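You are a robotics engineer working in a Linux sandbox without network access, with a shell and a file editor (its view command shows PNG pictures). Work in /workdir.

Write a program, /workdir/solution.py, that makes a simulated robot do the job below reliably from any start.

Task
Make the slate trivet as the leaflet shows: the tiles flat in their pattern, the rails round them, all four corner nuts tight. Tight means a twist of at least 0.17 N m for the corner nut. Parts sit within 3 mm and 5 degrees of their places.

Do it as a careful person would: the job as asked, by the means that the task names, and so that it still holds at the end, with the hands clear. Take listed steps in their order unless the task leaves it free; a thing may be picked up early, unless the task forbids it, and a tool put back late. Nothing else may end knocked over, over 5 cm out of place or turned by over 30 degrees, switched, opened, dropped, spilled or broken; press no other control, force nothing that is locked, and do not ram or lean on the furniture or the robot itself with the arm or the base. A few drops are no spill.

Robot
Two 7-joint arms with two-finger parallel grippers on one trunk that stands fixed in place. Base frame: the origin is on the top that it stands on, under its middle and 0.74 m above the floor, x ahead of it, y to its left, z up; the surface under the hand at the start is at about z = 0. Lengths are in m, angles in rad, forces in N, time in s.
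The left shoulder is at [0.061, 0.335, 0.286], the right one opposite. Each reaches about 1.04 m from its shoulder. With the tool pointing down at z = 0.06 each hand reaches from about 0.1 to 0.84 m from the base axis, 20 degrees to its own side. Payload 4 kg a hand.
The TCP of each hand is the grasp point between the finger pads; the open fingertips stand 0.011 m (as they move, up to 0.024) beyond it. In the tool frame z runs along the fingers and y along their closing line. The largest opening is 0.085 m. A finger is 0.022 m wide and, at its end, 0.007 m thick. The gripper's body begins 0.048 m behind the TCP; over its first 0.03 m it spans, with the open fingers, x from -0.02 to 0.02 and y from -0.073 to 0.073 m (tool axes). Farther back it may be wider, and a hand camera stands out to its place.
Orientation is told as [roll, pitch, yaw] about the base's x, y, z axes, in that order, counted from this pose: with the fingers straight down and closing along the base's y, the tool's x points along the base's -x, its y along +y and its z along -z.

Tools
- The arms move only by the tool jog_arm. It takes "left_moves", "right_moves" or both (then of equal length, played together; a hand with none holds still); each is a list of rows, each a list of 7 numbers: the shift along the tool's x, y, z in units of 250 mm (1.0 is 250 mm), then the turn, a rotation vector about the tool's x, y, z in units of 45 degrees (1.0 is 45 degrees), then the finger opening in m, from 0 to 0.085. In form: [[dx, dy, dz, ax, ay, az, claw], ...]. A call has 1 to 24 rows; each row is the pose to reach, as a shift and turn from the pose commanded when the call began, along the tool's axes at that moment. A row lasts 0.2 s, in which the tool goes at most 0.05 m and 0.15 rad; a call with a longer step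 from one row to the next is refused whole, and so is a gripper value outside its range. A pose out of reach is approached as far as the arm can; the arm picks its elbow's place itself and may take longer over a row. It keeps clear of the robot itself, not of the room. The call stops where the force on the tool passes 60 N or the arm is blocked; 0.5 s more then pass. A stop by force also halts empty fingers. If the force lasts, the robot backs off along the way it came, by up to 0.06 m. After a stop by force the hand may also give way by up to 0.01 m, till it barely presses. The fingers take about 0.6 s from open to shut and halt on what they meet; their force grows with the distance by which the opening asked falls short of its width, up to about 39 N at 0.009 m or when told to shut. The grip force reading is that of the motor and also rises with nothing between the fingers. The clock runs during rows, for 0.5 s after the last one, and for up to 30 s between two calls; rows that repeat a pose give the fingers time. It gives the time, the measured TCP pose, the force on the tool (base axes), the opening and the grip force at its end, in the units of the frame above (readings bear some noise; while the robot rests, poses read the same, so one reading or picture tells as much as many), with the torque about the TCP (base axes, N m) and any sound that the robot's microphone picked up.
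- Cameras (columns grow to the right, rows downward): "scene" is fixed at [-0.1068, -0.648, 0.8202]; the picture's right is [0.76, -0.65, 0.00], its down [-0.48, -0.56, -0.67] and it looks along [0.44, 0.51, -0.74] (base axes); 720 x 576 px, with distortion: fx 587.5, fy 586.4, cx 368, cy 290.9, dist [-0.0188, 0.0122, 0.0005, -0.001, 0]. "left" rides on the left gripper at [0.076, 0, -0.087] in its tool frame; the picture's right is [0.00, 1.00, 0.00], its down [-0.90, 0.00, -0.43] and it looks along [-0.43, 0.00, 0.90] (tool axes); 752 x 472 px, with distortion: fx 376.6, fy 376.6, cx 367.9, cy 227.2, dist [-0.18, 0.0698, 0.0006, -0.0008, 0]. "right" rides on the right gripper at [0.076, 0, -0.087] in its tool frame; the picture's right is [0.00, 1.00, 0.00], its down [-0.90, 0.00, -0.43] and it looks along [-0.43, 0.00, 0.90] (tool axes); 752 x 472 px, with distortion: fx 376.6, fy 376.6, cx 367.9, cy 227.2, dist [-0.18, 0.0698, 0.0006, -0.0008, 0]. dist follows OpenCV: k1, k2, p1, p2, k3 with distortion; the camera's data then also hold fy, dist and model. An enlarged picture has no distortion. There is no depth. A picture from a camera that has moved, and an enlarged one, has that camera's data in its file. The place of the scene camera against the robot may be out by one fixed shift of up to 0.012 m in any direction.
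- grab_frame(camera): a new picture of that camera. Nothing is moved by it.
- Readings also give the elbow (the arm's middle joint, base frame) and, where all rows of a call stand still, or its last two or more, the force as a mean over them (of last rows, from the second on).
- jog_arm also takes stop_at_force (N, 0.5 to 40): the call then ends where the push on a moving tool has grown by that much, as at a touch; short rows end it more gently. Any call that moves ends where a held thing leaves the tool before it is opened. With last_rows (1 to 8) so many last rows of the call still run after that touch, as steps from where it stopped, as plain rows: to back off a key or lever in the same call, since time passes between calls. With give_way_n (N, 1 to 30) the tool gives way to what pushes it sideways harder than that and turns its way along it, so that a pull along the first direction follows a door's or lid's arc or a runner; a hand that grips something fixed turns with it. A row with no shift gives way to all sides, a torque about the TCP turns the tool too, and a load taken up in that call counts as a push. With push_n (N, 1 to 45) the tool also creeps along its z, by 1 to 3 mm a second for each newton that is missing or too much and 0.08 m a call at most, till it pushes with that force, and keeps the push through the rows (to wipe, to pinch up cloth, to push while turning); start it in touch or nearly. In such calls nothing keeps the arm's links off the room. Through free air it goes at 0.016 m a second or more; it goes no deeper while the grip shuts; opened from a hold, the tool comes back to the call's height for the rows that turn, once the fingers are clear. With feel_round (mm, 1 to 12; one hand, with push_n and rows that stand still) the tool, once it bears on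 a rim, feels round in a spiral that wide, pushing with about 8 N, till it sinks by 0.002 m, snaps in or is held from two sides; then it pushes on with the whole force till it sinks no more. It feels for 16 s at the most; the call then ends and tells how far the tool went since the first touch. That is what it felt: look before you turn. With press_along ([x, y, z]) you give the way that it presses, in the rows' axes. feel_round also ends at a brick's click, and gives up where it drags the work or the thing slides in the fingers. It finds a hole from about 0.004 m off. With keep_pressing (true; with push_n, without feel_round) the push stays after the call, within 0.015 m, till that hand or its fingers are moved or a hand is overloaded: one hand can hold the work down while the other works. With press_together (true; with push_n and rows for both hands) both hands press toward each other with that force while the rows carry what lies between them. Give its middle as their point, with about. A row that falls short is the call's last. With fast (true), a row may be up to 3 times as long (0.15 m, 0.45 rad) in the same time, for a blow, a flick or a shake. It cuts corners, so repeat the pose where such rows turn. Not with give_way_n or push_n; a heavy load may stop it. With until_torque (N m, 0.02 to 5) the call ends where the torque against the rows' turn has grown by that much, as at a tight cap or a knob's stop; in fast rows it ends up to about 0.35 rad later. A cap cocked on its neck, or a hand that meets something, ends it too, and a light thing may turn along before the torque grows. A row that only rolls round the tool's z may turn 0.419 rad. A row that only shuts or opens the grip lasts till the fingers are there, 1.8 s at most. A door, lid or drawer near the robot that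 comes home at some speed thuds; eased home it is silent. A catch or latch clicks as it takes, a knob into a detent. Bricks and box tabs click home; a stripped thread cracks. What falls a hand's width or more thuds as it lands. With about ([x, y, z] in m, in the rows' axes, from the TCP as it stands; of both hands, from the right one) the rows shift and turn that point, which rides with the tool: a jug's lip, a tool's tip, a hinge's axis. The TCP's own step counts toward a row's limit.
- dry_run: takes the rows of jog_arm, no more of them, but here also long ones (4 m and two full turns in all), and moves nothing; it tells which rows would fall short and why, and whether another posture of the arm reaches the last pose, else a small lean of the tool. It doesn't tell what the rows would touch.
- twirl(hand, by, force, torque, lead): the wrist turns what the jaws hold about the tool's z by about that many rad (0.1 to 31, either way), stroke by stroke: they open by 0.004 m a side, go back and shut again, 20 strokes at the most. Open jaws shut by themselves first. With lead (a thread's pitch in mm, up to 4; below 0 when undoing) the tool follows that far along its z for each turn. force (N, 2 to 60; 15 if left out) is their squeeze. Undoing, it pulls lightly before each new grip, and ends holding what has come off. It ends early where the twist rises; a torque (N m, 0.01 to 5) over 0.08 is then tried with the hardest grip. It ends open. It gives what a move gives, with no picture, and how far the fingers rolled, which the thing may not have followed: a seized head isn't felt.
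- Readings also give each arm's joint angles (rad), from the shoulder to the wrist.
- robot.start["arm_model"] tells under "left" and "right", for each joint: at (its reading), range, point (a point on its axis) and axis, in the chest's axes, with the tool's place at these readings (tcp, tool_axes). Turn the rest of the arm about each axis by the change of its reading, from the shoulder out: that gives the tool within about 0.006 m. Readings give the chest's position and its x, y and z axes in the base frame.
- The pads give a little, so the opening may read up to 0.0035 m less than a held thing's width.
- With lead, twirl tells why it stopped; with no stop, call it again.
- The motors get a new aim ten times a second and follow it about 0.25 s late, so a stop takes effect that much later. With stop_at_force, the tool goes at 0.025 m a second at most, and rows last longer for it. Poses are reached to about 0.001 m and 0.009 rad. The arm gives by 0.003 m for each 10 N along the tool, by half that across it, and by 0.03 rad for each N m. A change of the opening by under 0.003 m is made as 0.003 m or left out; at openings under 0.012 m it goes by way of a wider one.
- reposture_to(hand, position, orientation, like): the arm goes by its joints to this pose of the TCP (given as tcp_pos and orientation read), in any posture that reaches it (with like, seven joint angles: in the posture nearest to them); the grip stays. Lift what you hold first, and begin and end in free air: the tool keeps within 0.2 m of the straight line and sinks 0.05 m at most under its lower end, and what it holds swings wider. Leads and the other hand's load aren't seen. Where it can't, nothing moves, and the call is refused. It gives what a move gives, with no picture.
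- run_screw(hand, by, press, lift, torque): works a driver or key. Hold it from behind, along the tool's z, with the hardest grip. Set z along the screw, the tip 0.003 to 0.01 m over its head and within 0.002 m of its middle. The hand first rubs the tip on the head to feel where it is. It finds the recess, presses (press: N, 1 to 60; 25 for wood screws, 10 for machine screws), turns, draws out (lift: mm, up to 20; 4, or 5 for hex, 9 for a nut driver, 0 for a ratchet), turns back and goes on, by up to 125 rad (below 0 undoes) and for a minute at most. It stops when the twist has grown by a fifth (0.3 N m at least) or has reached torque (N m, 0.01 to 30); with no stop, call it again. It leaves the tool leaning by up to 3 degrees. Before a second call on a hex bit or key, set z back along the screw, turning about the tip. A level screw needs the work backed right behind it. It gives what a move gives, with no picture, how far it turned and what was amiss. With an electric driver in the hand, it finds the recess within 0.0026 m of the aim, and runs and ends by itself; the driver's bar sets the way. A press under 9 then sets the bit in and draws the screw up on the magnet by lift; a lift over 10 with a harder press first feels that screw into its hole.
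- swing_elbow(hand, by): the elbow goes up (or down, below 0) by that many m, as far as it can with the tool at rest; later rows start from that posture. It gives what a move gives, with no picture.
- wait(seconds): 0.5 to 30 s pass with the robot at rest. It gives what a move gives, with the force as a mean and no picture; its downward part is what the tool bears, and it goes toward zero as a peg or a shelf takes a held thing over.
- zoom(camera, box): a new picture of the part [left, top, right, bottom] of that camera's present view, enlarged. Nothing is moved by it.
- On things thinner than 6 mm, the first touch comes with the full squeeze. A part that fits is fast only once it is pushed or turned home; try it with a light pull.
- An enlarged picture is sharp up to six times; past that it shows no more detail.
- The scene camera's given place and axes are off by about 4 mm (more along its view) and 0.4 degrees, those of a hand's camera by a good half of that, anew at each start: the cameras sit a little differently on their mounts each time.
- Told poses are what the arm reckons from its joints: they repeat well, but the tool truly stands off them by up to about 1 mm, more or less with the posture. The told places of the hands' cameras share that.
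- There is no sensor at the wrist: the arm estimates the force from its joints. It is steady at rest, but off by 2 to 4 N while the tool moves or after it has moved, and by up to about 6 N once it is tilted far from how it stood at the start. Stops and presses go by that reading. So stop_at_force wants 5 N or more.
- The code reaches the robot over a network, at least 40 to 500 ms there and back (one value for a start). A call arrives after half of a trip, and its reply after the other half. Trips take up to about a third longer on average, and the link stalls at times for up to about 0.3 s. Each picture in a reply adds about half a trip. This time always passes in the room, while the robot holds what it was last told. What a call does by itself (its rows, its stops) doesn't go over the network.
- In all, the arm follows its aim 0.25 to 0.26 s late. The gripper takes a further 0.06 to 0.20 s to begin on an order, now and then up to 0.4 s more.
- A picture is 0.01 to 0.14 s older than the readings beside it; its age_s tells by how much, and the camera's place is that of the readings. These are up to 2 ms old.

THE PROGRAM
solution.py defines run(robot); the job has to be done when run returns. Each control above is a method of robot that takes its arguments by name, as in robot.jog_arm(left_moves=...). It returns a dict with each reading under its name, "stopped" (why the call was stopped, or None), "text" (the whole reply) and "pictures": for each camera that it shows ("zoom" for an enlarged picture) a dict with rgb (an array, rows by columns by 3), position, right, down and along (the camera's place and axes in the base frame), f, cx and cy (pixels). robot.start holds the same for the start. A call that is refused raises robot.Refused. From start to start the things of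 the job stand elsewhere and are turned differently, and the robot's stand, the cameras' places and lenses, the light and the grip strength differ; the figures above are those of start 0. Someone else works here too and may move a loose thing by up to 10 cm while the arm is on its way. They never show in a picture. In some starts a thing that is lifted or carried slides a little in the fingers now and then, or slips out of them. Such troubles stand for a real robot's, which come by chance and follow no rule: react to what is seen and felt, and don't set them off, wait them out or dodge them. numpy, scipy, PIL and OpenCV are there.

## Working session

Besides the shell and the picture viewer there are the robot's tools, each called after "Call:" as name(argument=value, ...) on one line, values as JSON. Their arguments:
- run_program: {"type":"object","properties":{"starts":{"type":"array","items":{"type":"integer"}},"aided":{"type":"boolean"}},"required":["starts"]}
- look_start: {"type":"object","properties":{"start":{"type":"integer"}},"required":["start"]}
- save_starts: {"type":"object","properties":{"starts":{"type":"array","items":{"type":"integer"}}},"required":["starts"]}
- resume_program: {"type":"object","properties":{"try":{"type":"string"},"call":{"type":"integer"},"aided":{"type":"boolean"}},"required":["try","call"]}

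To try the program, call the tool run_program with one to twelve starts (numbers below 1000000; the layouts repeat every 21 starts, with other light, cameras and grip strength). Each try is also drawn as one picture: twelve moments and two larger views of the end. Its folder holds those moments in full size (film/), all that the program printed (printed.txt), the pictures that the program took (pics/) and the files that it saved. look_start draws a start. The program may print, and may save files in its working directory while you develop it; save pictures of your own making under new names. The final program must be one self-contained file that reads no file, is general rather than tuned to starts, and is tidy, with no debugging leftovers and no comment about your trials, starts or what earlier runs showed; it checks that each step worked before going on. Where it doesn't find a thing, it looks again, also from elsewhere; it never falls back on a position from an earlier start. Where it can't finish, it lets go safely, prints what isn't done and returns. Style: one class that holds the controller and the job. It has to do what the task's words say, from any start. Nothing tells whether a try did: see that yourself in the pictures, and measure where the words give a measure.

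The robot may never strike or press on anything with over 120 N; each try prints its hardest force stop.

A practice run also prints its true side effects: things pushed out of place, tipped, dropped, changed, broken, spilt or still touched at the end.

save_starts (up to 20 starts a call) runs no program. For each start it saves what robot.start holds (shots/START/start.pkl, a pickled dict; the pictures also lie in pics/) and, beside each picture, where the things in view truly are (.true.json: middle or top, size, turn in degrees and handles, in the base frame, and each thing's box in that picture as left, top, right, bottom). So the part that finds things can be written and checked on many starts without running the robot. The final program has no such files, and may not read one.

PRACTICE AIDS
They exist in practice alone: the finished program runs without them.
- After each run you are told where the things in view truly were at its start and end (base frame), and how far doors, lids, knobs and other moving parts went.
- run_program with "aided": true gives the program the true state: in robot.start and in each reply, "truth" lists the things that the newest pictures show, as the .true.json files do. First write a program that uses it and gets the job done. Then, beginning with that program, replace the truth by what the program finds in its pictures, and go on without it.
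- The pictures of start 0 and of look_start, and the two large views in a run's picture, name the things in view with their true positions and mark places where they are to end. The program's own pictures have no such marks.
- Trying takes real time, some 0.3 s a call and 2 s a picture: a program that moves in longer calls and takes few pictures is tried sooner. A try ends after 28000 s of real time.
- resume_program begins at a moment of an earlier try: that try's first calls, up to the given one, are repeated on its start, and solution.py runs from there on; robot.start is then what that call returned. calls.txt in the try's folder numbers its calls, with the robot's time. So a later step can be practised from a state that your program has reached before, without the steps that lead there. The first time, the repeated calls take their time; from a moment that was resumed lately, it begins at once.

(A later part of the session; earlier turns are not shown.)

```bash
cd /workdir && cat src/b_vision.py
```

```text
# ---------------------------------------------------------------- pictures

# Tones are the logs of brightness, of red over blue and of red over green.
TONE_MIX = np.array([[1 / 3, 1, 1], [1 / 3, 0, -1], [1 / 3, -1, 0]], np.float32)
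STEP = 0.5


def make_view(picture, frame=None):
    """A picture with its camera."""
    if frame is None:
        frame = np.eye(4)
        axes = np.array([picture["right"], picture["down"], picture["along"]], float).T
        frame[:3, :3] = Rotation.from_matrix(axes).as_matrix()
        frame[:3, 3] = picture["position"]
    rgb = np.asarray(picture["rgb"], np.float32) + 12
    return Item(light=rgb ** 1.8, tones=np.log(rgb) @ TONE_MIX, frame=frame, blocked=np.zeros(rgb.shape[:2], np.uint8),
                focal=np.array([picture["f"], picture.get("fy", picture["f"])], float),
                centre=np.array([picture["cx"], picture["cy"]], float),
                dist=np.array(picture.get("dist", np.zeros(5)), float))


def project(view, points):
    """Pixels of points given in the base frame; what is behind the camera lands far outside."""
    local = (points - view.frame[:3, 3]) @ view.frame[:3, :3]
    depth = np.maximum(local[..., 2], 1e-3)
    x, y = np.clip(local[..., 0] / depth, -4, 4), np.clip(local[..., 1] / depth, -4, 4)
    k1, k2, p1, p2, k3 = view.dist
    rr = x * x + y * y
    held = np.minimum(rr, 2.2)
    radial = 1 + held * (k1 + held * (k2 + held * k3))
    bent = np.stack([x * radial + 2 * p1 * x * y + p2 * (rr + 2 * x * x),
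                     y * radial + p1 * (rr + 2 * y * y) + 2 * p2 * x * y], -1)
    return np.where(local[..., 2:] > 1e-3, bent * view.focal + view.centre, -1e4)


def on_level(view, pixels, z):
    """Where the rays through these pixels meet the level z."""
    matrix = np.array([[view.focal[0], 0, view.centre[0]], [0, view.focal[1], view.centre[1]], [0, 0, 1]])
    flat = cv2.undistortPointsIter(np.asarray(pixels, float).reshape(-1, 1, 2), matrix, view.dist, None, None,
                                   (3, 30, 1e-8)).reshape(-1, 2)
    rays = np.c_[flat, np.ones(len(flat))] @ view.frame[:3, :3].T
    return view.frame[:3, 3] + rays * ((z - view.frame[2, 3]) / np.minimum(rays[:, 2], -1e-3))[:, None]


def in_sight(view, pixels, border=4):
    height, width = view.blocked.shape
    x, y = pixels[..., 0], pixels[..., 1]
    inside = (x >= border) & (x < width - border) & (y >= border) & (y < height - border)
    return inside & (view.blocked[np.clip(y, 0, height - 1).astype(int), np.clip(x, 0, width - 1).astype(int)] == 0)


def sample(image, pixels):
    grid = pixels.reshape(pixels.shape[0], -1, 2).astype(np.float32)
    values = cv2.remap(image, grid, None, cv2.INTER_LINEAR, borderMode=cv2.BORDER_REPLICATE)
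    return values.reshape(*pixels.shape[:-1], *image.shape[2:])


def block_out(view, corners, grow=0):
    """Mark the convex hull of these points as hidden."""
    ahead = (corners - view.frame[:3, 3]) @ view.frame[:3, 2] > 0.01
    if ahead.sum() >= 3:
        hull = cv2.convexHull(project(view, corners[ahead]).round().astype(np.int32))
        cv2.fillConvexPoly(view.blocked, hull, 1)
        if grow:
            cv2.polylines(view.blocked, [hull], True, 1, 2 * grow)


def block_fingers(view, tool, opening):
    grow = int(round(view.focal[0] / 110))
    for solid in finger_solids(tool, opening):
        block_out(view, solid.corners, grow)
    root = tip_length(opening) - 0.036
    for sign in (1, -1):
        links = [(opening / 2 - 0.002, root), (opening / 2 + 0.030, root - 0.002), (0.074, -0.05), (0.0, -0.05)]
        block_out(view, carry(tool, [(x, sign * y, z) for y, z in links for x in (-0.018, 0.018)]), grow)


def block_balls(view, balls):
    """Mark what these balls (x, y, z, radius) hide."""
    for *centre, radius in balls:
        away = centre - view.frame[:3, 3]
        if np.linalg.norm(away) > 1.2 * radius:
            across = unit(np.cross(away, view.frame[:3, 1]))
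            ring = circle(0, 0, radius / np.sqrt(1 - radius ** 2 / (away @ away)), 12)
            block_out(view, centre + ring @ np.array([across, unit(np.cross(away, across))]))


def visible_edges(view, model, frame, blockers):
    """The pieces of a model's edges that the camera sees, which of them form its outline, and what share of it."""
    eye = carry(inverse(frame), view.frame[:3, 3])
    edges = model.edges
    sight = unit(eye - edges[:, :3])
    first, second = (sight * edges[:, 7:10]).sum(1), (sight * edges[:, 10:13]).sum(1)
    outline = (first > 0) != (second > 0)
    keep = outline | (np.minimum(first, second) > 0.12)
    keep &= np.abs((sight * edges[:, 3:6]).sum(1)) < 0.9
    for solid in model.solids:
        keep &= ~hides(solid, edges[:, :3], eye, -2 * BEVEL)
    outline |= edges[:, 13] != EDGE
    facing = max(1, (keep & outline).sum())
    for sign in (-1, 1):
        ends = carry(frame, edges[:, :3] + sign * edges[:, 3:6] * edges[:, 6:7])
        keep &= in_sight(view, project(view, ends))
        for solid in blockers:
            keep &= ~hides(solid, ends, view.frame[:3, 3], 0.0004)
    return edges[keep], outline[keep], (keep & outline).sum() / facing


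def edge_pixels(view, edges, frame):
    """Nine pixels along each piece of edge, and its normal in the picture."""
    spread = np.linspace(-1, 1, 9)[None, :, None]
    pixels = project(view, carry(frame, edges[:, None, :3] + spread * (edges[:, 3:6] * edges[:, 6:7])[:, None]))
    along = unit(pixels[:, -1] - pixels[:, 0])
    return pixels, np.c_[-along[:, 1], along[:, 0]]


def edge_responses(view, edges, pixels, normals, reach):
    """The contrast found across each piece of edge at each offset."""
    pad, count = 8, int(np.ceil(reach / STEP))
    offsets = np.arange(-count - pad, count + pad + 1) * STEP
    spots = pixels[:, None] + offsets[None, :, None, None] * normals[:, None, None]
    profile = sample(view.light, spots).mean(2)
    level = ndimage.uniform_filter1d(ndimage.maximum_filter1d(profile, 2 * pad + 1, axis=1), 3, axis=1)
    slopes = ndimage.gaussian_filter1d(profile, 1.5, axis=1, order=1) / level
    steps = 4 * np.linalg.norm(slopes @ TONE_MIX * (1, 1.6, 2.2), axis=2)
    lines = 14 * (ndimage.gaussian_filter1d(profile, 2.0, axis=1, order=2) / level).mean(2)
    response = np.where(edges[:, 13:] == LINE, np.maximum(lines, 0), steps) * in_sight(view, spots[:, :, 4], 1)
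    return offsets[pad:-pad], response[:, pad:-pad]


def best_match(jacobian, strengths, offsets, slack, finest):
    """The change of pose that lays most edge pieces on found edges, by a search from coarse to fine."""
    dice, index = np.random.default_rng(0), np.arange(len(jacobian))
    changes = np.vstack([np.zeros(6), dice.normal(size=(1500, 6)) * slack])
    width = max(finest, offsets[-1] / 6)
    while True:
        span = int(np.ceil(1.5 * width / STEP))
        dome = -0.4 * (np.arange(-span, span + 1) * STEP / width) ** 2
        near = ndimage.grey_dilation(strengths, structure=dome[None], mode="constant").clip(0)
        near[:, [0, -1]] = 0
        bins = np.clip((changes @ jacobian.T - offsets[0]) / STEP + 0.5, 0, len(offsets) - 1).astype(int)
        score = near[index, bins].sum(1) - 0.15 * ((changes / slack) ** 2).sum(1)
        changes = changes[np.argsort(-score)[:50]]
        if width <= finest:
            return changes[0]
        scaled = jacobian * slack / (0.6 * width)
        spread = np.linalg.cholesky(np.linalg.inv(scaled.T @ scaled / len(scaled) + 4 * np.eye(6)))
        changes = np.vstack([changes, changes.repeat(30, 0) + dice.normal(size=(1500, 6)) @ spread.T * slack])
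        width = max(finest, 0.6 * width)


def fit(view, model, frame, slack, blockers=()):
    """Fit a model to the edges of a picture.

    slack gives, for each shift and turn in the model's own axes, how far the guess may be out.
    The result holds the pose, the share of the outline that was found, and the pose's uncertainty.
    """
    slack, start = np.maximum(np.array(slack, float), 1e-7), frame
    finest = max(0.7, 0.00025 * view.focal[0] / np.linalg.norm(frame[:3, 3] - view.frame[:3, 3]))
    for stage, leeway in enumerate((slack, slack / 4, slack * 0)):
        edges, outline, whole = visible_edges(view, model, frame, blockers)
        if outline.sum() < 4:
            return Item(frame=start, share=0.0, whole=0.0, seen=0, doubt=slack)
        pixels, normals = edge_pixels(view, edges, frame)
        nudges = [project(view, carry(frame @ screw(1e-5 * axis), edges[:, :3])) for axis in np.eye(6)]
        jacobian = np.stack([((nudged - pixels[:, 4]) * normals).sum(1) / 1e-5 for nudged in nudges], 1)
        reach = min(70, 2.2 * np.linalg.norm(jacobian * leeway, axis=1).max() + 3 * finest)
        offsets, response = edge_responses(view, edges, pixels, normals, reach)
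        peaks = np.where(response >= ndimage.maximum_filter1d(response, 3), response, 0)
        strengths = peaks ** 2 / (peaks ** 2 + 0.1 ** 2) * np.where(outline, 1.0, 0.4)[:, None]
        if stage < 2:
            frame = frame @ screw(best_match(jacobian, strengths, offsets, leeway, finest))
    drift, change, index = unscrew(inverse(start) @ frame), np.zeros(6), np.arange(len(edges))
    for _ in range(6):
        nearness = np.exp(-0.5 * ((offsets - (jacobian @ change)[:, None]) / finest) ** 2)
        best = np.clip((strengths * nearness).argmax(1), 1, len(offsets) - 2)
        before, peak, after = (response[index, best + k] for k in (-1, 0, 1))
        found = offsets[best] + STEP * np.clip(0.5 * (before - after) / np.minimum(before - 2 * peak + after, -1e-6), -1, 1)
        miss = (found - jacobian @ change) / finest
        weight = strengths[index, best] / (1 + miss ** 2) ** 2 / finest ** 2
        normal = jacobian.T @ (weight[:, None] * jacobian) + np.diag(1 / slack ** 2)
        change = np.linalg.solve(normal, jacobian.T @ (weight * found) - drift / slack ** 2)
    good = (np.abs(miss) < 1.6) & (peaks[index, best] > 0.06)
    return Item(frame=frame @ screw(change), share=good[outline].mean(), whole=whole, seen=int(outline.sum()), edges=edges,
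                good=good, outline=outline, normals=normals, pixels=pixels[:, 4] + normals * found[:, None],
                doubt=np.sqrt(np.diag(np.linalg.inv(normal))))


def misses(view, result, frame):
    """By how many millimetres the edges found in a fit miss the model, were it at this pose."""
    points = carry(frame, result.edges[result.good, :3])
    across = ((project(view, points) - result.pixels[result.good]) * result.normals[result.good]).sum(1)
    return 1000 * across * np.linalg.norm(points - view.frame[:3, 3], axis=1) / view.focal[0]
```

```bash
cd /workdir && cat src/c_find.py
```

```text
# ---------------------------------------------------------------- finding things

# Lowest and highest tones of each thing against the bare table.
COLOURS = {name: np.array(ranges).T for name, ranges in {
    "table": [(-0.5, 0.25), (-0.08, 0.1), (-0.05, 0.05)],
    "board": [(-0.65, -0.1), (0.36, 0.68), (0.12, 0.28)],
    "long rail": [(-1.6, -0.3), (0.25, 0.95), (0.22, 0.65)],
    "short rail": [(-1.6, -0.3), (0.25, 0.95), (0.22, 0.65)],
    "orange tile": [(-0.85, -0.25), (0.55, 1.1), (0.29, 0.52)],
    "green tile": [(-1.2, -0.15), (-0.2, 0.05), (-0.35, -0.11)],
    "beige tile": [(-0.6, 0.05), (0.14, 0.31), (0.02, 0.13)],
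    "grey tile": [(-0.62, -0.2), (-0.18, -0.045), (-0.05, 0.03)],
    "black tile": [(-2.2, -0.72), (-0.15, 0.08), (-0.05, 0.07)],
    "nut": [(-1.7, 0.5), (0.3, 1.5), (-0.05, 0.38)],
}.items()}


def likeness(name, tones):
    low, high = COLOURS[name]
    return np.clip(np.minimum(tones - low, high - tones) / (0.2, 0.065, 0.05) + 1, 0, 1).min(-1)


def table_tint(view):
    """The tones of the bare table: the least warm of the bright colours in the picture."""
    tones = view.tones[::4, ::4][view.blocked[::4, ::4] == 0]
    tones = tones[tones[:, 0] > np.percentile(tones[:, 0], 95) - 0.4]
    return np.median(tones[np.abs(tones[:, 1] - np.percentile(tones[:, 1], 15)) < 0.08], 0)


def lighting(tones):
    """How bright the bare table would be where the table or the board shows these tones."""
    return tones[..., 0] + 0.35 * np.clip(tones[..., 1] / 0.5, 0, 1)


def chart(view, z, middle, radius, cell):
    """A picture laid out on the level z as seen from straight above, in tones against the table."""
    steps = np.arange(-radius, radius, cell)
    points = np.dstack(np.meshgrid(middle[0] + steps, middle[1] + steps, [z]))
    pixels = project(view, points)
    seen = in_sight(view, pixels) & (unit(view.frame[:3, 3] - points)[..., 2] > 0.3)
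    tones = sample(cv2.GaussianBlur(view.tones, (0, 0), 0.8), pixels) - view.tint.astype(np.float32)
    window = np.ones((2 * int(0.04 / cell) + 1,) * 2, np.uint8)
    light = cv2.dilate(np.where(seen, lighting(tones), -9).astype(np.float32), window)
    light = cv2.erode(np.where(seen, light, 9).astype(np.float32), window)
    bare = (seen & (np.abs(tones[..., 1]) < 0.1) & (tones[..., 0] > light - 0.1)).astype(np.float32)
    size = (int(0.12 / cell),) * 2
    tones[..., 1:] -= cv2.blur(tones[..., 1:] * bare[..., None], size) / (cv2.blur(bare, size)[..., None] + 0.05)
    tones[..., 0] -= np.maximum(light, -1.0)
    return Item(points=points, tones=tones, seen=seen, cell=cell)


def best_places(plan, evidence, model, period, band, least):
    """Poses, best first, where the evidence fills a model's outline and is lacking round it."""
    size = np.linalg.norm(model.outline, axis=1).max()
    steps = np.arange(-int((size + band) / plan.cell) - 1, int((size + band) / plan.cell) + 2) * plan.cell
    grid, column = np.dstack(np.meshgrid(steps, steps, [0.0])), prism(model.outline, -1, 1)
    yaws = np.linspace(0, period, max(1, int(period * size / (0.7 * band))), endpoint=False)
    best, best_yaw = np.full(evidence.shape, -1.0, np.float32), np.zeros(evidence.shape)
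    for yaw in yaws:
        distance = outside(placed(column, pose(yaw=yaw)), grid)
        inner, outer = distance < -0.15 * band, (distance > 0.3 * band) & (distance < 1.2 * band)
        kernel = (inner / inner.sum() - outer / outer.sum()).astype(np.float32)
        score = cv2.filter2D(evidence.astype(np.float32), -1, kernel, borderType=cv2.BORDER_CONSTANT)
        best_yaw[score > best] = yaw
        best = np.maximum(best, score)
    peaks = np.argwhere((best > least) & (best >= ndimage.maximum_filter(best, int(0.025 / plan.cell))))
    peaks = sorted(map(tuple, peaks), key=lambda peak: -best[peak])
    return [pose(*plan.points[peak][:2], 0, best_yaw[peak]) for peak in peaks[:8]]


def colour_fit(view, name, frame):
    """How well a part's top has its colour, how far that runs on past a side, and how bare its surroundings are."""
    model = KINDS[name].shape
    outline, normals = model.outline, model.body.normals[:-2, :2]
    middles = (outline + np.roll(outline, -1, 0)) / 2

    def tones_at(points, z):
        pixels = project(view, carry(frame, np.c_[points, np.full(len(points), z)]))
        return sample(view.tones, pixels[None])[0] - view.tint, in_sight(view, pixels)

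    ring, seen = tones_at(np.vstack([p + d * normals for p in (outline, middles) for d in (0.014, 0.024)]), 0)
    top, shown = tones_at(np.vstack([f * p for p in (outline, middles) for f in (0.45, 0.6, 0.75)]), model.top)
    if seen.sum() < 4 or shown.sum() < 4:
        return 0.0, 1.0, 0.0
    white = np.array([np.percentile(lighting(ring[seen]), 70), 0, 0])
    bare = np.maximum(likeness("table", ring[seen] - white), likeness("board", ring[seen] - white))
    beyond = [tones_at(middles + 0.008 * normals, z) for z in (0, model.top)]
    spill = np.min([likeness(name, tones - white) * visible for tones, visible in beyond], 0)
    return likeness(name, top[shown] - white).mean(), spill.max(), bare.mean() * (white[0] > -0.9)


def hue_fit(view, name, frame):
    """How much of a part's top has its hue, however bright it is."""
    model = KINDS[name].shape
    ring = np.vstack([model.outline, (model.outline + np.roll(model.outline, -1, 0)) / 2])
    points = np.vstack([np.c_[share * ring, np.full(len(ring), model.top)] for share in (0.45, 0.6, 0.75)])
    pixels = project(view, carry(frame, points))
    tones = sample(view.tones, pixels[None])[0][in_sight(view, pixels)] - view.tint
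    tones[:, 0] = COLOURS[name][:, 0].mean()
    return likeness(name, tones).mean() if len(tones) else 0.0


def find_parts(view, names, middle, radius, level=0.0, blockers=()):
    """The parts of these kinds that lie on a level within a square round the middle."""
    plan, found = chart(view, level + 0.008, middle, radius, 0.002), []
    for name in names:
        kind = KINDS[name]
        size = np.abs(kind.shape.outline).max()
        slack = (0.003, 0.003, 0.0005, 0, 0, min(0.08, 0.002 / size) if kind.period else 0)
        for guess in best_places(plan, likeness(name, plan.tones) * plan.seen, kind.shape, kind.period, 0.009, 0.42):
            result = fit(view, kind.shape, raised(guess, level), slack, blockers)
            match, spill, bare = colour_fit(view, name, result.frame)
            merit = result.share * result.whole * match * min(1.0, bare / 0.8) * (1 - 0.5 * spill)
            if result.share > 0.65 and result.whole > 0.85 and merit > 0.5:
                found.append(Item(name=name, frame=levelled(result.frame, level), merit=merit, size=size))
    kept = []
    for part in sorted(found, key=lambda part: -part.merit - 3 * part.size):
        if not any(overlap(part, other) for other in kept):
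            kept.append(part)
    return kept


def apart(part, other):
    return np.linalg.norm(part.frame[:2, 3] - other.frame[:2, 3])


def overlap(part, other):
    """Whether the middle of one of two parts lies within the other."""
    return any(outside(placed(prism(KINDS[a.name].shape.outline, -1, 1), levelled(a.frame)), b.frame[:3, 3]) < 0.003
               for a, b in ((part, other), (other, part)))


def fit_together(views, model, guess, slack, mounting):
    """Fit a thing that stands on the table to several pictures: its place and how many edges bear it out.

    The model's pose is the place times its mounting.
    """
    spread = np.array([0.01, 0.01, 0.05])
    fits = [(view, fit(view, model, guess @ mounting, slack)) for view in views]
    fits = [(view, result) for view, result in fits if result.share > 0.45]

    def moved(change):
        return guess @ pose(change[0], change[1], 0, change[2])

    def misfit(change):
        rows = [view.trust * misses(view, result, moved(change) @ mounting) for view, result in fits]
        return np.concatenate(rows + [change / spread])

    change = least_squares(misfit, np.zeros(3), x_scale=spread, loss="soft_l1").x
    return moved(change), sum(view.trust * result.share ** 2 * result.seen for view, result in fits)


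def find_board(views):
    """The pose of the bare board; None if it isn't seen."""
    plans = [chart(view, BOARD_HEIGHT, (0.35, 0), 0.6, 0.004) for view in views]
    weights = [plan.seen * view.trust for plan, view in zip(plans, views)]
    evidence = sum((2 * likeness("board", plan.tones) - 1) * weight for plan, weight in zip(plans, weights))
    found = [fit_together(views, BOARD, guess, (0.007, 0.007, 0, 0, 0, 0.04), pose(z=BOARD_HEIGHT))
             for guess in best_places(plans[0], evidence / (sum(weights) + 0.05), BOARD, np.pi, 0.014, 0.6)]
    place, support = max(found, key=lambda pair: pair[1], default=(None, 0))
    return raised(place, BOARD_HEIGHT) if support > 25 else None


def drawing_score(views, stances):
    """For each x, y and yaw of the leaflet, how many drawings on white paper are seen where they should be."""
    cell = [(0, 0), (0.02, 0.01), (-0.02, 0.01), (0.02, -0.01), (-0.02, -0.01),
            (0.058, -0.02), (-0.058, -0.02), (0.058, 0.005), (-0.058, 0.005)]
    right, back, up = carry(PAGE_MOUNTING, [(x + dx, y + dy, 0) for x, y in PAGE_DRAWINGS for dx, dy in cell]).T
    x, y, yaw = stances.T[:, :, None]
    points = np.stack([x + right * np.cos(yaw) - back * np.sin(yaw), y + right * np.sin(yaw) + back * np.cos(yaw),
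                       up + 0 * x], -1)
    total = 0
    for view in views:
        pixels = project(view, points).reshape(len(stances), -1, len(cell), 2)
        seen, tones = in_sight(view, pixels), sample(view.tones, pixels) - view.tint
        white = tones[..., 0] - 1.5 * np.abs(tones[..., 1])
        paper = np.where(seen[..., 5:], white[..., 5:], 1).min(2)
        ink = (np.clip((paper[..., None] - white[..., :5]) / 0.25 - 0.4, -0.5, 1) * seen[..., :5]).mean(2)
        total = total + (np.where(paper > -0.9, ink, -0.3) * seen[..., 5:].mean(2) ** 0.5).sum(1)
    return total


def find_leaflet(views, board):
    """The middle of the leaflet's foot (y toward its back) along a side of the board; None if it isn't seen."""
    dice = np.random.default_rng(0)
    along, back, turn = dice.uniform((-0.25, 0.09, -0.35), (0.25, 0.28, 0.35), (16000, 3)).T
    side = dice.choice([-1, 1], len(along))
    feet = carry(board, np.c_[along, back * side, 0 * along])
    stances = np.c_[feet[:, :2], heading(board) + turn + np.pi * (side < 0)]
    for spread in np.outer((1, 1, 0.5, 0.25), (0.01, 0.01, 0.04)):
        stances = stances[np.argsort(-drawing_score(views, stances))[:100]]
        stances = np.vstack([stances, stances.repeat(20, 0) + dice.normal(size=(2000, 3)) * spread])
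    scores = drawing_score(views, stances)
    if scores.max() < 4:
        return None
    x, y, yaw = stances[scores.argmax()]
    return fit_together(views, PAGE, pose(x, y, 0, yaw), (0.007, 0.003, 0.006, 0.008, 0.025, 0.012), PAGE_MOUNTING)[0]


def find_wall(views, leaflet):
    """The foot of the wall behind the leaflet (y into it), where the bright table ends; None if it isn't seen."""
    turns, depths = np.arange(-0.25, 0.25, 0.008), np.arange(0.12, 0.5, 0.004)
    grid = np.dstack(np.meshgrid(np.arange(-0.7, 0.7, 0.008), depths, [0.0]))
    scores = np.zeros((len(turns), len(depths) - 4))
    for view, (k, turn) in itertools.product(views, enumerate(turns)):
        pixels = project(view, carry(leaflet @ pose(yaw=turn), grid))
        tones, seen = sample(view.tones, pixels) - view.tint, in_sight(view, pixels)
        drop = tones[:-4, :, 0] - np.minimum(tones[3:-1, :, 0], tones[4:, :, 0])
        table = (np.abs(tones[:-4, :, 1]) < 0.15) & (tones[:-4, :, 0] > -1.0)
        scores[k] += (np.clip(drop / 0.25 - 0.6, -0.6, 1) * table * seen[:-4] * seen[4:]).sum(1)
    k, row = np.unravel_index(scores.argmax(), scores.shape)
    return leaflet @ pose(yaw=turns[k]) @ pose(y=depths[row + 2]) if scores.max() > 15 else None
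```

```bash
cd /workdir && cat src/d_arm.py
```

```text
# ---------------------------------------------------------------- the arms
#
# A station tells a tool's pose as its arm sees it: bearing and distance of the wrist from the shoulder, height of
# the TCP, roll (0 with the camera on the far side), lean outward and lean sideways.

BEARING, REACH, HEIGHT, ROLL, OUTWARD, SIDEWAYS = range(6)
EASY_POSTURE = np.array([0, 0.55, 0, 1.6, 0, np.pi - 2.15, 0])
JOINT_MARGINS = np.array([[0.1, 0.1, 0.1, 0.25, 0.1, 0.1, 0.1], [0.1, 0.1, 0.1, 0.02, 0.1, 0.1, 0.1]])


def make_arm(hand, start):
    model, chest = start["arm_model"][hand], np.array(start["chest position"], float)
    axes, points, tool = unit(np.array(model["axis"])), np.array(model["point"]), pose(*model["tcp"])
    tool[:3, :3] = Rotation.from_matrix(np.transpose(model["tool_axes"])).as_matrix()
    return Item(hand=hand, chest=chest, axes=axes, points=points, zero=np.array(model["at"]), tool=tool,
                limits=np.transpose(model["range"]) + JOINT_MARGINS * [[1], [-1]], sign=np.sign(axes[0, 2]),
                shoulder=chest + (*points[0, :2], points[1, 2]), claw=WIDE_OPEN, load=None, mishaps=[],
                mount=np.eye(4), tint=None)


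def kinematics(arm, angles):
    """For stacks of joint angles: a point on each joint's axis, the axes, and the tool's pose."""
    turn, shift, points, axes = np.tile(np.eye(3), (*angles.shape[:-1], 1, 1)), arm.chest, [], []
    for axis, point, by in zip(arm.axes, arm.points, np.moveaxis(angles - arm.zero, -1, 0)[..., None, None]):
        points.append(turn @ point + shift)
        axes.append(turn @ axis)
        cross = np.array([[0, -axis[2], axis[1]], [axis[2], 0, -axis[0]], [-axis[1], axis[0], 0]])
        turn = turn @ (np.eye(3) + np.sin(by) * cross + (1 - np.cos(by)) * (cross @ cross))
        shift = points[-1] - turn @ point
    return np.stack(points, -2), np.stack(axes, -2), stacked(turn, shift) @ arm.tool


def stacked(turns, shifts):
    frames = np.tile(np.eye(4), (*shifts.shape[:-1], 1, 1))
    frames[..., :3, :3], frames[..., :3, 3] = turns, shifts
    return frames


def shortfall(tools, goals):
    """The shifts and (small) turns that are missing from tools to goals."""
    turns = np.cross(tools[..., :3, :3], goals[..., :3, :3], axis=-2).sum(-1) / 2
    return np.concatenate([goals[..., :3, 3] - tools[..., :3, 3], turns], -1)


def follow(arm, angles, path):
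    """The joint angles along a path of tool poses: the arm moves its joints as little as it can."""
    out = []
    for goals in path:
        for _ in range(2):
            points, axes, tools = kinematics(arm, angles)
            rates = np.concatenate([np.cross(axes, tools[..., None, :3, 3] - points), axes], -1)
            pull = np.linalg.solve(rates.swapaxes(-1, -2) @ rates + 1e-5 * np.eye(6), shortfall(tools, goals)[..., None])
            angles = angles + np.clip((rates @ pull)[..., 0], -0.5, 0.5)
        out.append(angles)
    return np.array(out)


def reaches(arm, angles, goals, spare=0.0):
    """Whether these joint angles reach the goals and keep this far within their limits."""
    missed = np.abs(shortfall(kinematics(arm, angles)[2], goals)).max(-1)
    return (missed < 0.003) & ((angles > arm.limits[0] + spare) & (angles < arm.limits[1] - spare)).all(-1)


def about_vertical(angles):
    return Rotation.from_rotvec(np.outer(angles, UP))


def tools_at(arm, stations):
    bearing, reach, height, roll, outward, sideways = stations.reshape(-1, 6).T
    lean = Rotation.from_rotvec(np.c_[sideways, -outward, 0 * roll])
    turns = (about_vertical(bearing) * lean * about_vertical(np.pi + roll)).as_matrix() @ TOOL_DOWN[:3, :3]
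    wrists = arm.shoulder[:2] + reach[:, None] * np.c_[np.cos(bearing), np.sin(bearing)]
    return stacked(turns, np.c_[wrists + HAND_LENGTH * turns[:, :2, 2], height]).reshape(*stations.shape[:-1], 4, 4)


def stations_of(arm, tools):
    flat = tools.reshape(-1, 4, 4)
    wrists = flat[:, :3, 3] - HAND_LENGTH * flat[:, :3, 2] - arm.shoulder
    bearing = np.arctan2(wrists[:, 1], wrists[:, 0])
    local = about_vertical(-bearing).as_matrix() @ flat[:, :3, :3]
    lean = unit(np.cross(DOWN, local[:, :, 2])) * np.arccos(np.clip(-local[:, 2:, 2], -1, 1))
    upright = Rotation.from_rotvec(-lean).as_matrix() @ local
    return np.c_[bearing, np.hypot(*wrists[:, :2].T), flat[:, 2, 3], np.arctan2(upright[:, 1, 0], upright[:, 0, 0]),
                 -lean[:, 1], lean[:, 0]].reshape(*tools.shape[:-2], 6)


def postures(arm, stations):
    """The joint angles with which an arm, its elbow up at first, arrives at these stations."""
    angles = EASY_POSTURE + np.outer(stations[:, BEARING], np.eye(7)[0] * arm.sign)
    steps = np.linspace(stations_of(arm, kinematics(arm, angles)[2]), stations, 8)[[1, 2, 3, 4, 5, 6, 7, 7]]
    return follow(arm, angles, tools_at(arm, steps))[-1]


def leg(arm, start, end):
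    """The stations, a row apart, on the straight way from one station to another."""
    probe = tools_at(arm, np.linspace(start, end, 25))
    steps = shortfall(probe[:-1], probe[1:])
    rows = 24 * max(np.linalg.norm(steps[:, :3], axis=1).max() / ROW_SHIFT,
                    np.linalg.norm(steps[:, 3:], axis=1).max() / ROW_TURN)
    return np.linspace(start, end, int(np.ceil(rows - 0.01)) + 1)[1:]


def way_length(starts, ends):
    """About how many seconds the tool takes between stations."""
    return np.abs((ends - starts) * (2.5, 5, 5, 1.5, 1.5, 1.5)).max(-1)


def beads(a, b, count, radius):
    """Balls (x, y, z, radius) strung from a to b; a and b may be stacks of points."""
    a, b = np.asarray(a, float)[..., None, :], np.asarray(b, float)[..., None, :]
    centres = a + (b - a) * np.linspace(0, 1, count)[:, None]
    return np.concatenate([centres, np.full((*centres.shape[:-1], 1), radius)], -1)


def hand_balls(opening):
    """Balls that cover a gripper and its camera, in tool axes."""
    tip, side = tip_length(opening), opening / 2
    pairs = [(0.006, side + 0.004, tip - 0.005, 0.006), (-0.006, side + 0.004, tip - 0.005, 0.006),
             (0, side + 0.006, tip - 0.022, 0.012), (0, side + 0.016, tip - 0.052, 0.018),
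             (0, 0.044 + 0.25 * side, -0.066, 0.020), (0, 0.02, -0.07, 0.026),
             (0.082, 0.014, -0.098, 0.02), (0.082, 0.036, -0.098, 0.018), (0.055, 0.028, -0.15, 0.024)]
    single = [(0, 0, -0.1, 0.044), (-0.036, 0, -0.1, 0.018)] + [(0, 0, -z, 0.048) for z in (0.14, 0.18, 0.22, 0.26)]
    return np.array(single + [(x, sign * y, z, radius) for x, y, z, radius in pairs for sign in (1, -1)])


def load_balls(name, grip):
    """Balls along the outline of a held part, in tool axes."""
    model = KINDS[name].shape
    ring = np.c_[model.outline, np.full(len(model.outline), model.top / 2)][::1 if KINDS[name].period else 6]
    points = np.vstack([np.linspace(a, b, 1 + int(np.linalg.norm(b - a) / 0.03), endpoint=False)
                        for a, b in zip(ring, np.roll(ring, -1, 0))])
    return np.c_[carry(inverse(grip), points), np.full(len(points), model.top / 2)]


def arm_balls(arm, angles, local):
    """Balls that cover an arm at stacks of joint angles, together with balls given in tool axes."""
    points, _, tools = kinematics(arm, angles)
    centres = local[:, :3] @ tools[..., :3, :3].swapaxes(-1, -2) + tools[..., None, :3, 3]
    hand = np.concatenate([centres, np.broadcast_to(local[:, 3:], (*centres.shape[:-1], 1))], -1)
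    shoulder, elbow, wrist = np.moveaxis(points[..., [1, 3, 5], :], -2, 0)
    return np.concatenate([beads(shoulder, elbow, 8, 0.058)[..., 3:, :], beads(elbow, wrist, 7, 0.054)[..., 1:, :], hand], -2)


def stand_balls(shoulders):
    """Balls that cover the columns of the arms and the mast between them."""
    columns = [beads(shoulder * (1, 1, 0), shoulder, 8, 0.054) for shoulder in shoulders]
    mast = [beads((0, 0, 0.01), (0, 0, 0.05), 2, 0.056), beads((0.04, 0, 0.095), (-0.1, 0, 0.095), 5, 0.036),
            beads((0.02, 0, 0.1), (-0.17, 0, 0.85), 22, 0.03)]
    return np.vstack(columns + mast)


def ball_gaps(balls, others):
    """How far each ball of a stack is from the nearest of the other balls."""
    nearest = (cdist(balls[..., :3].reshape(-1, 3), others[:, :3]) - others[:, 3]).min(1)
    return nearest.reshape(balls.shape[:-1]) - balls[..., 3]


def lowest(balls):
    return (balls[..., 2] - balls[..., 3]).min(-1)
```

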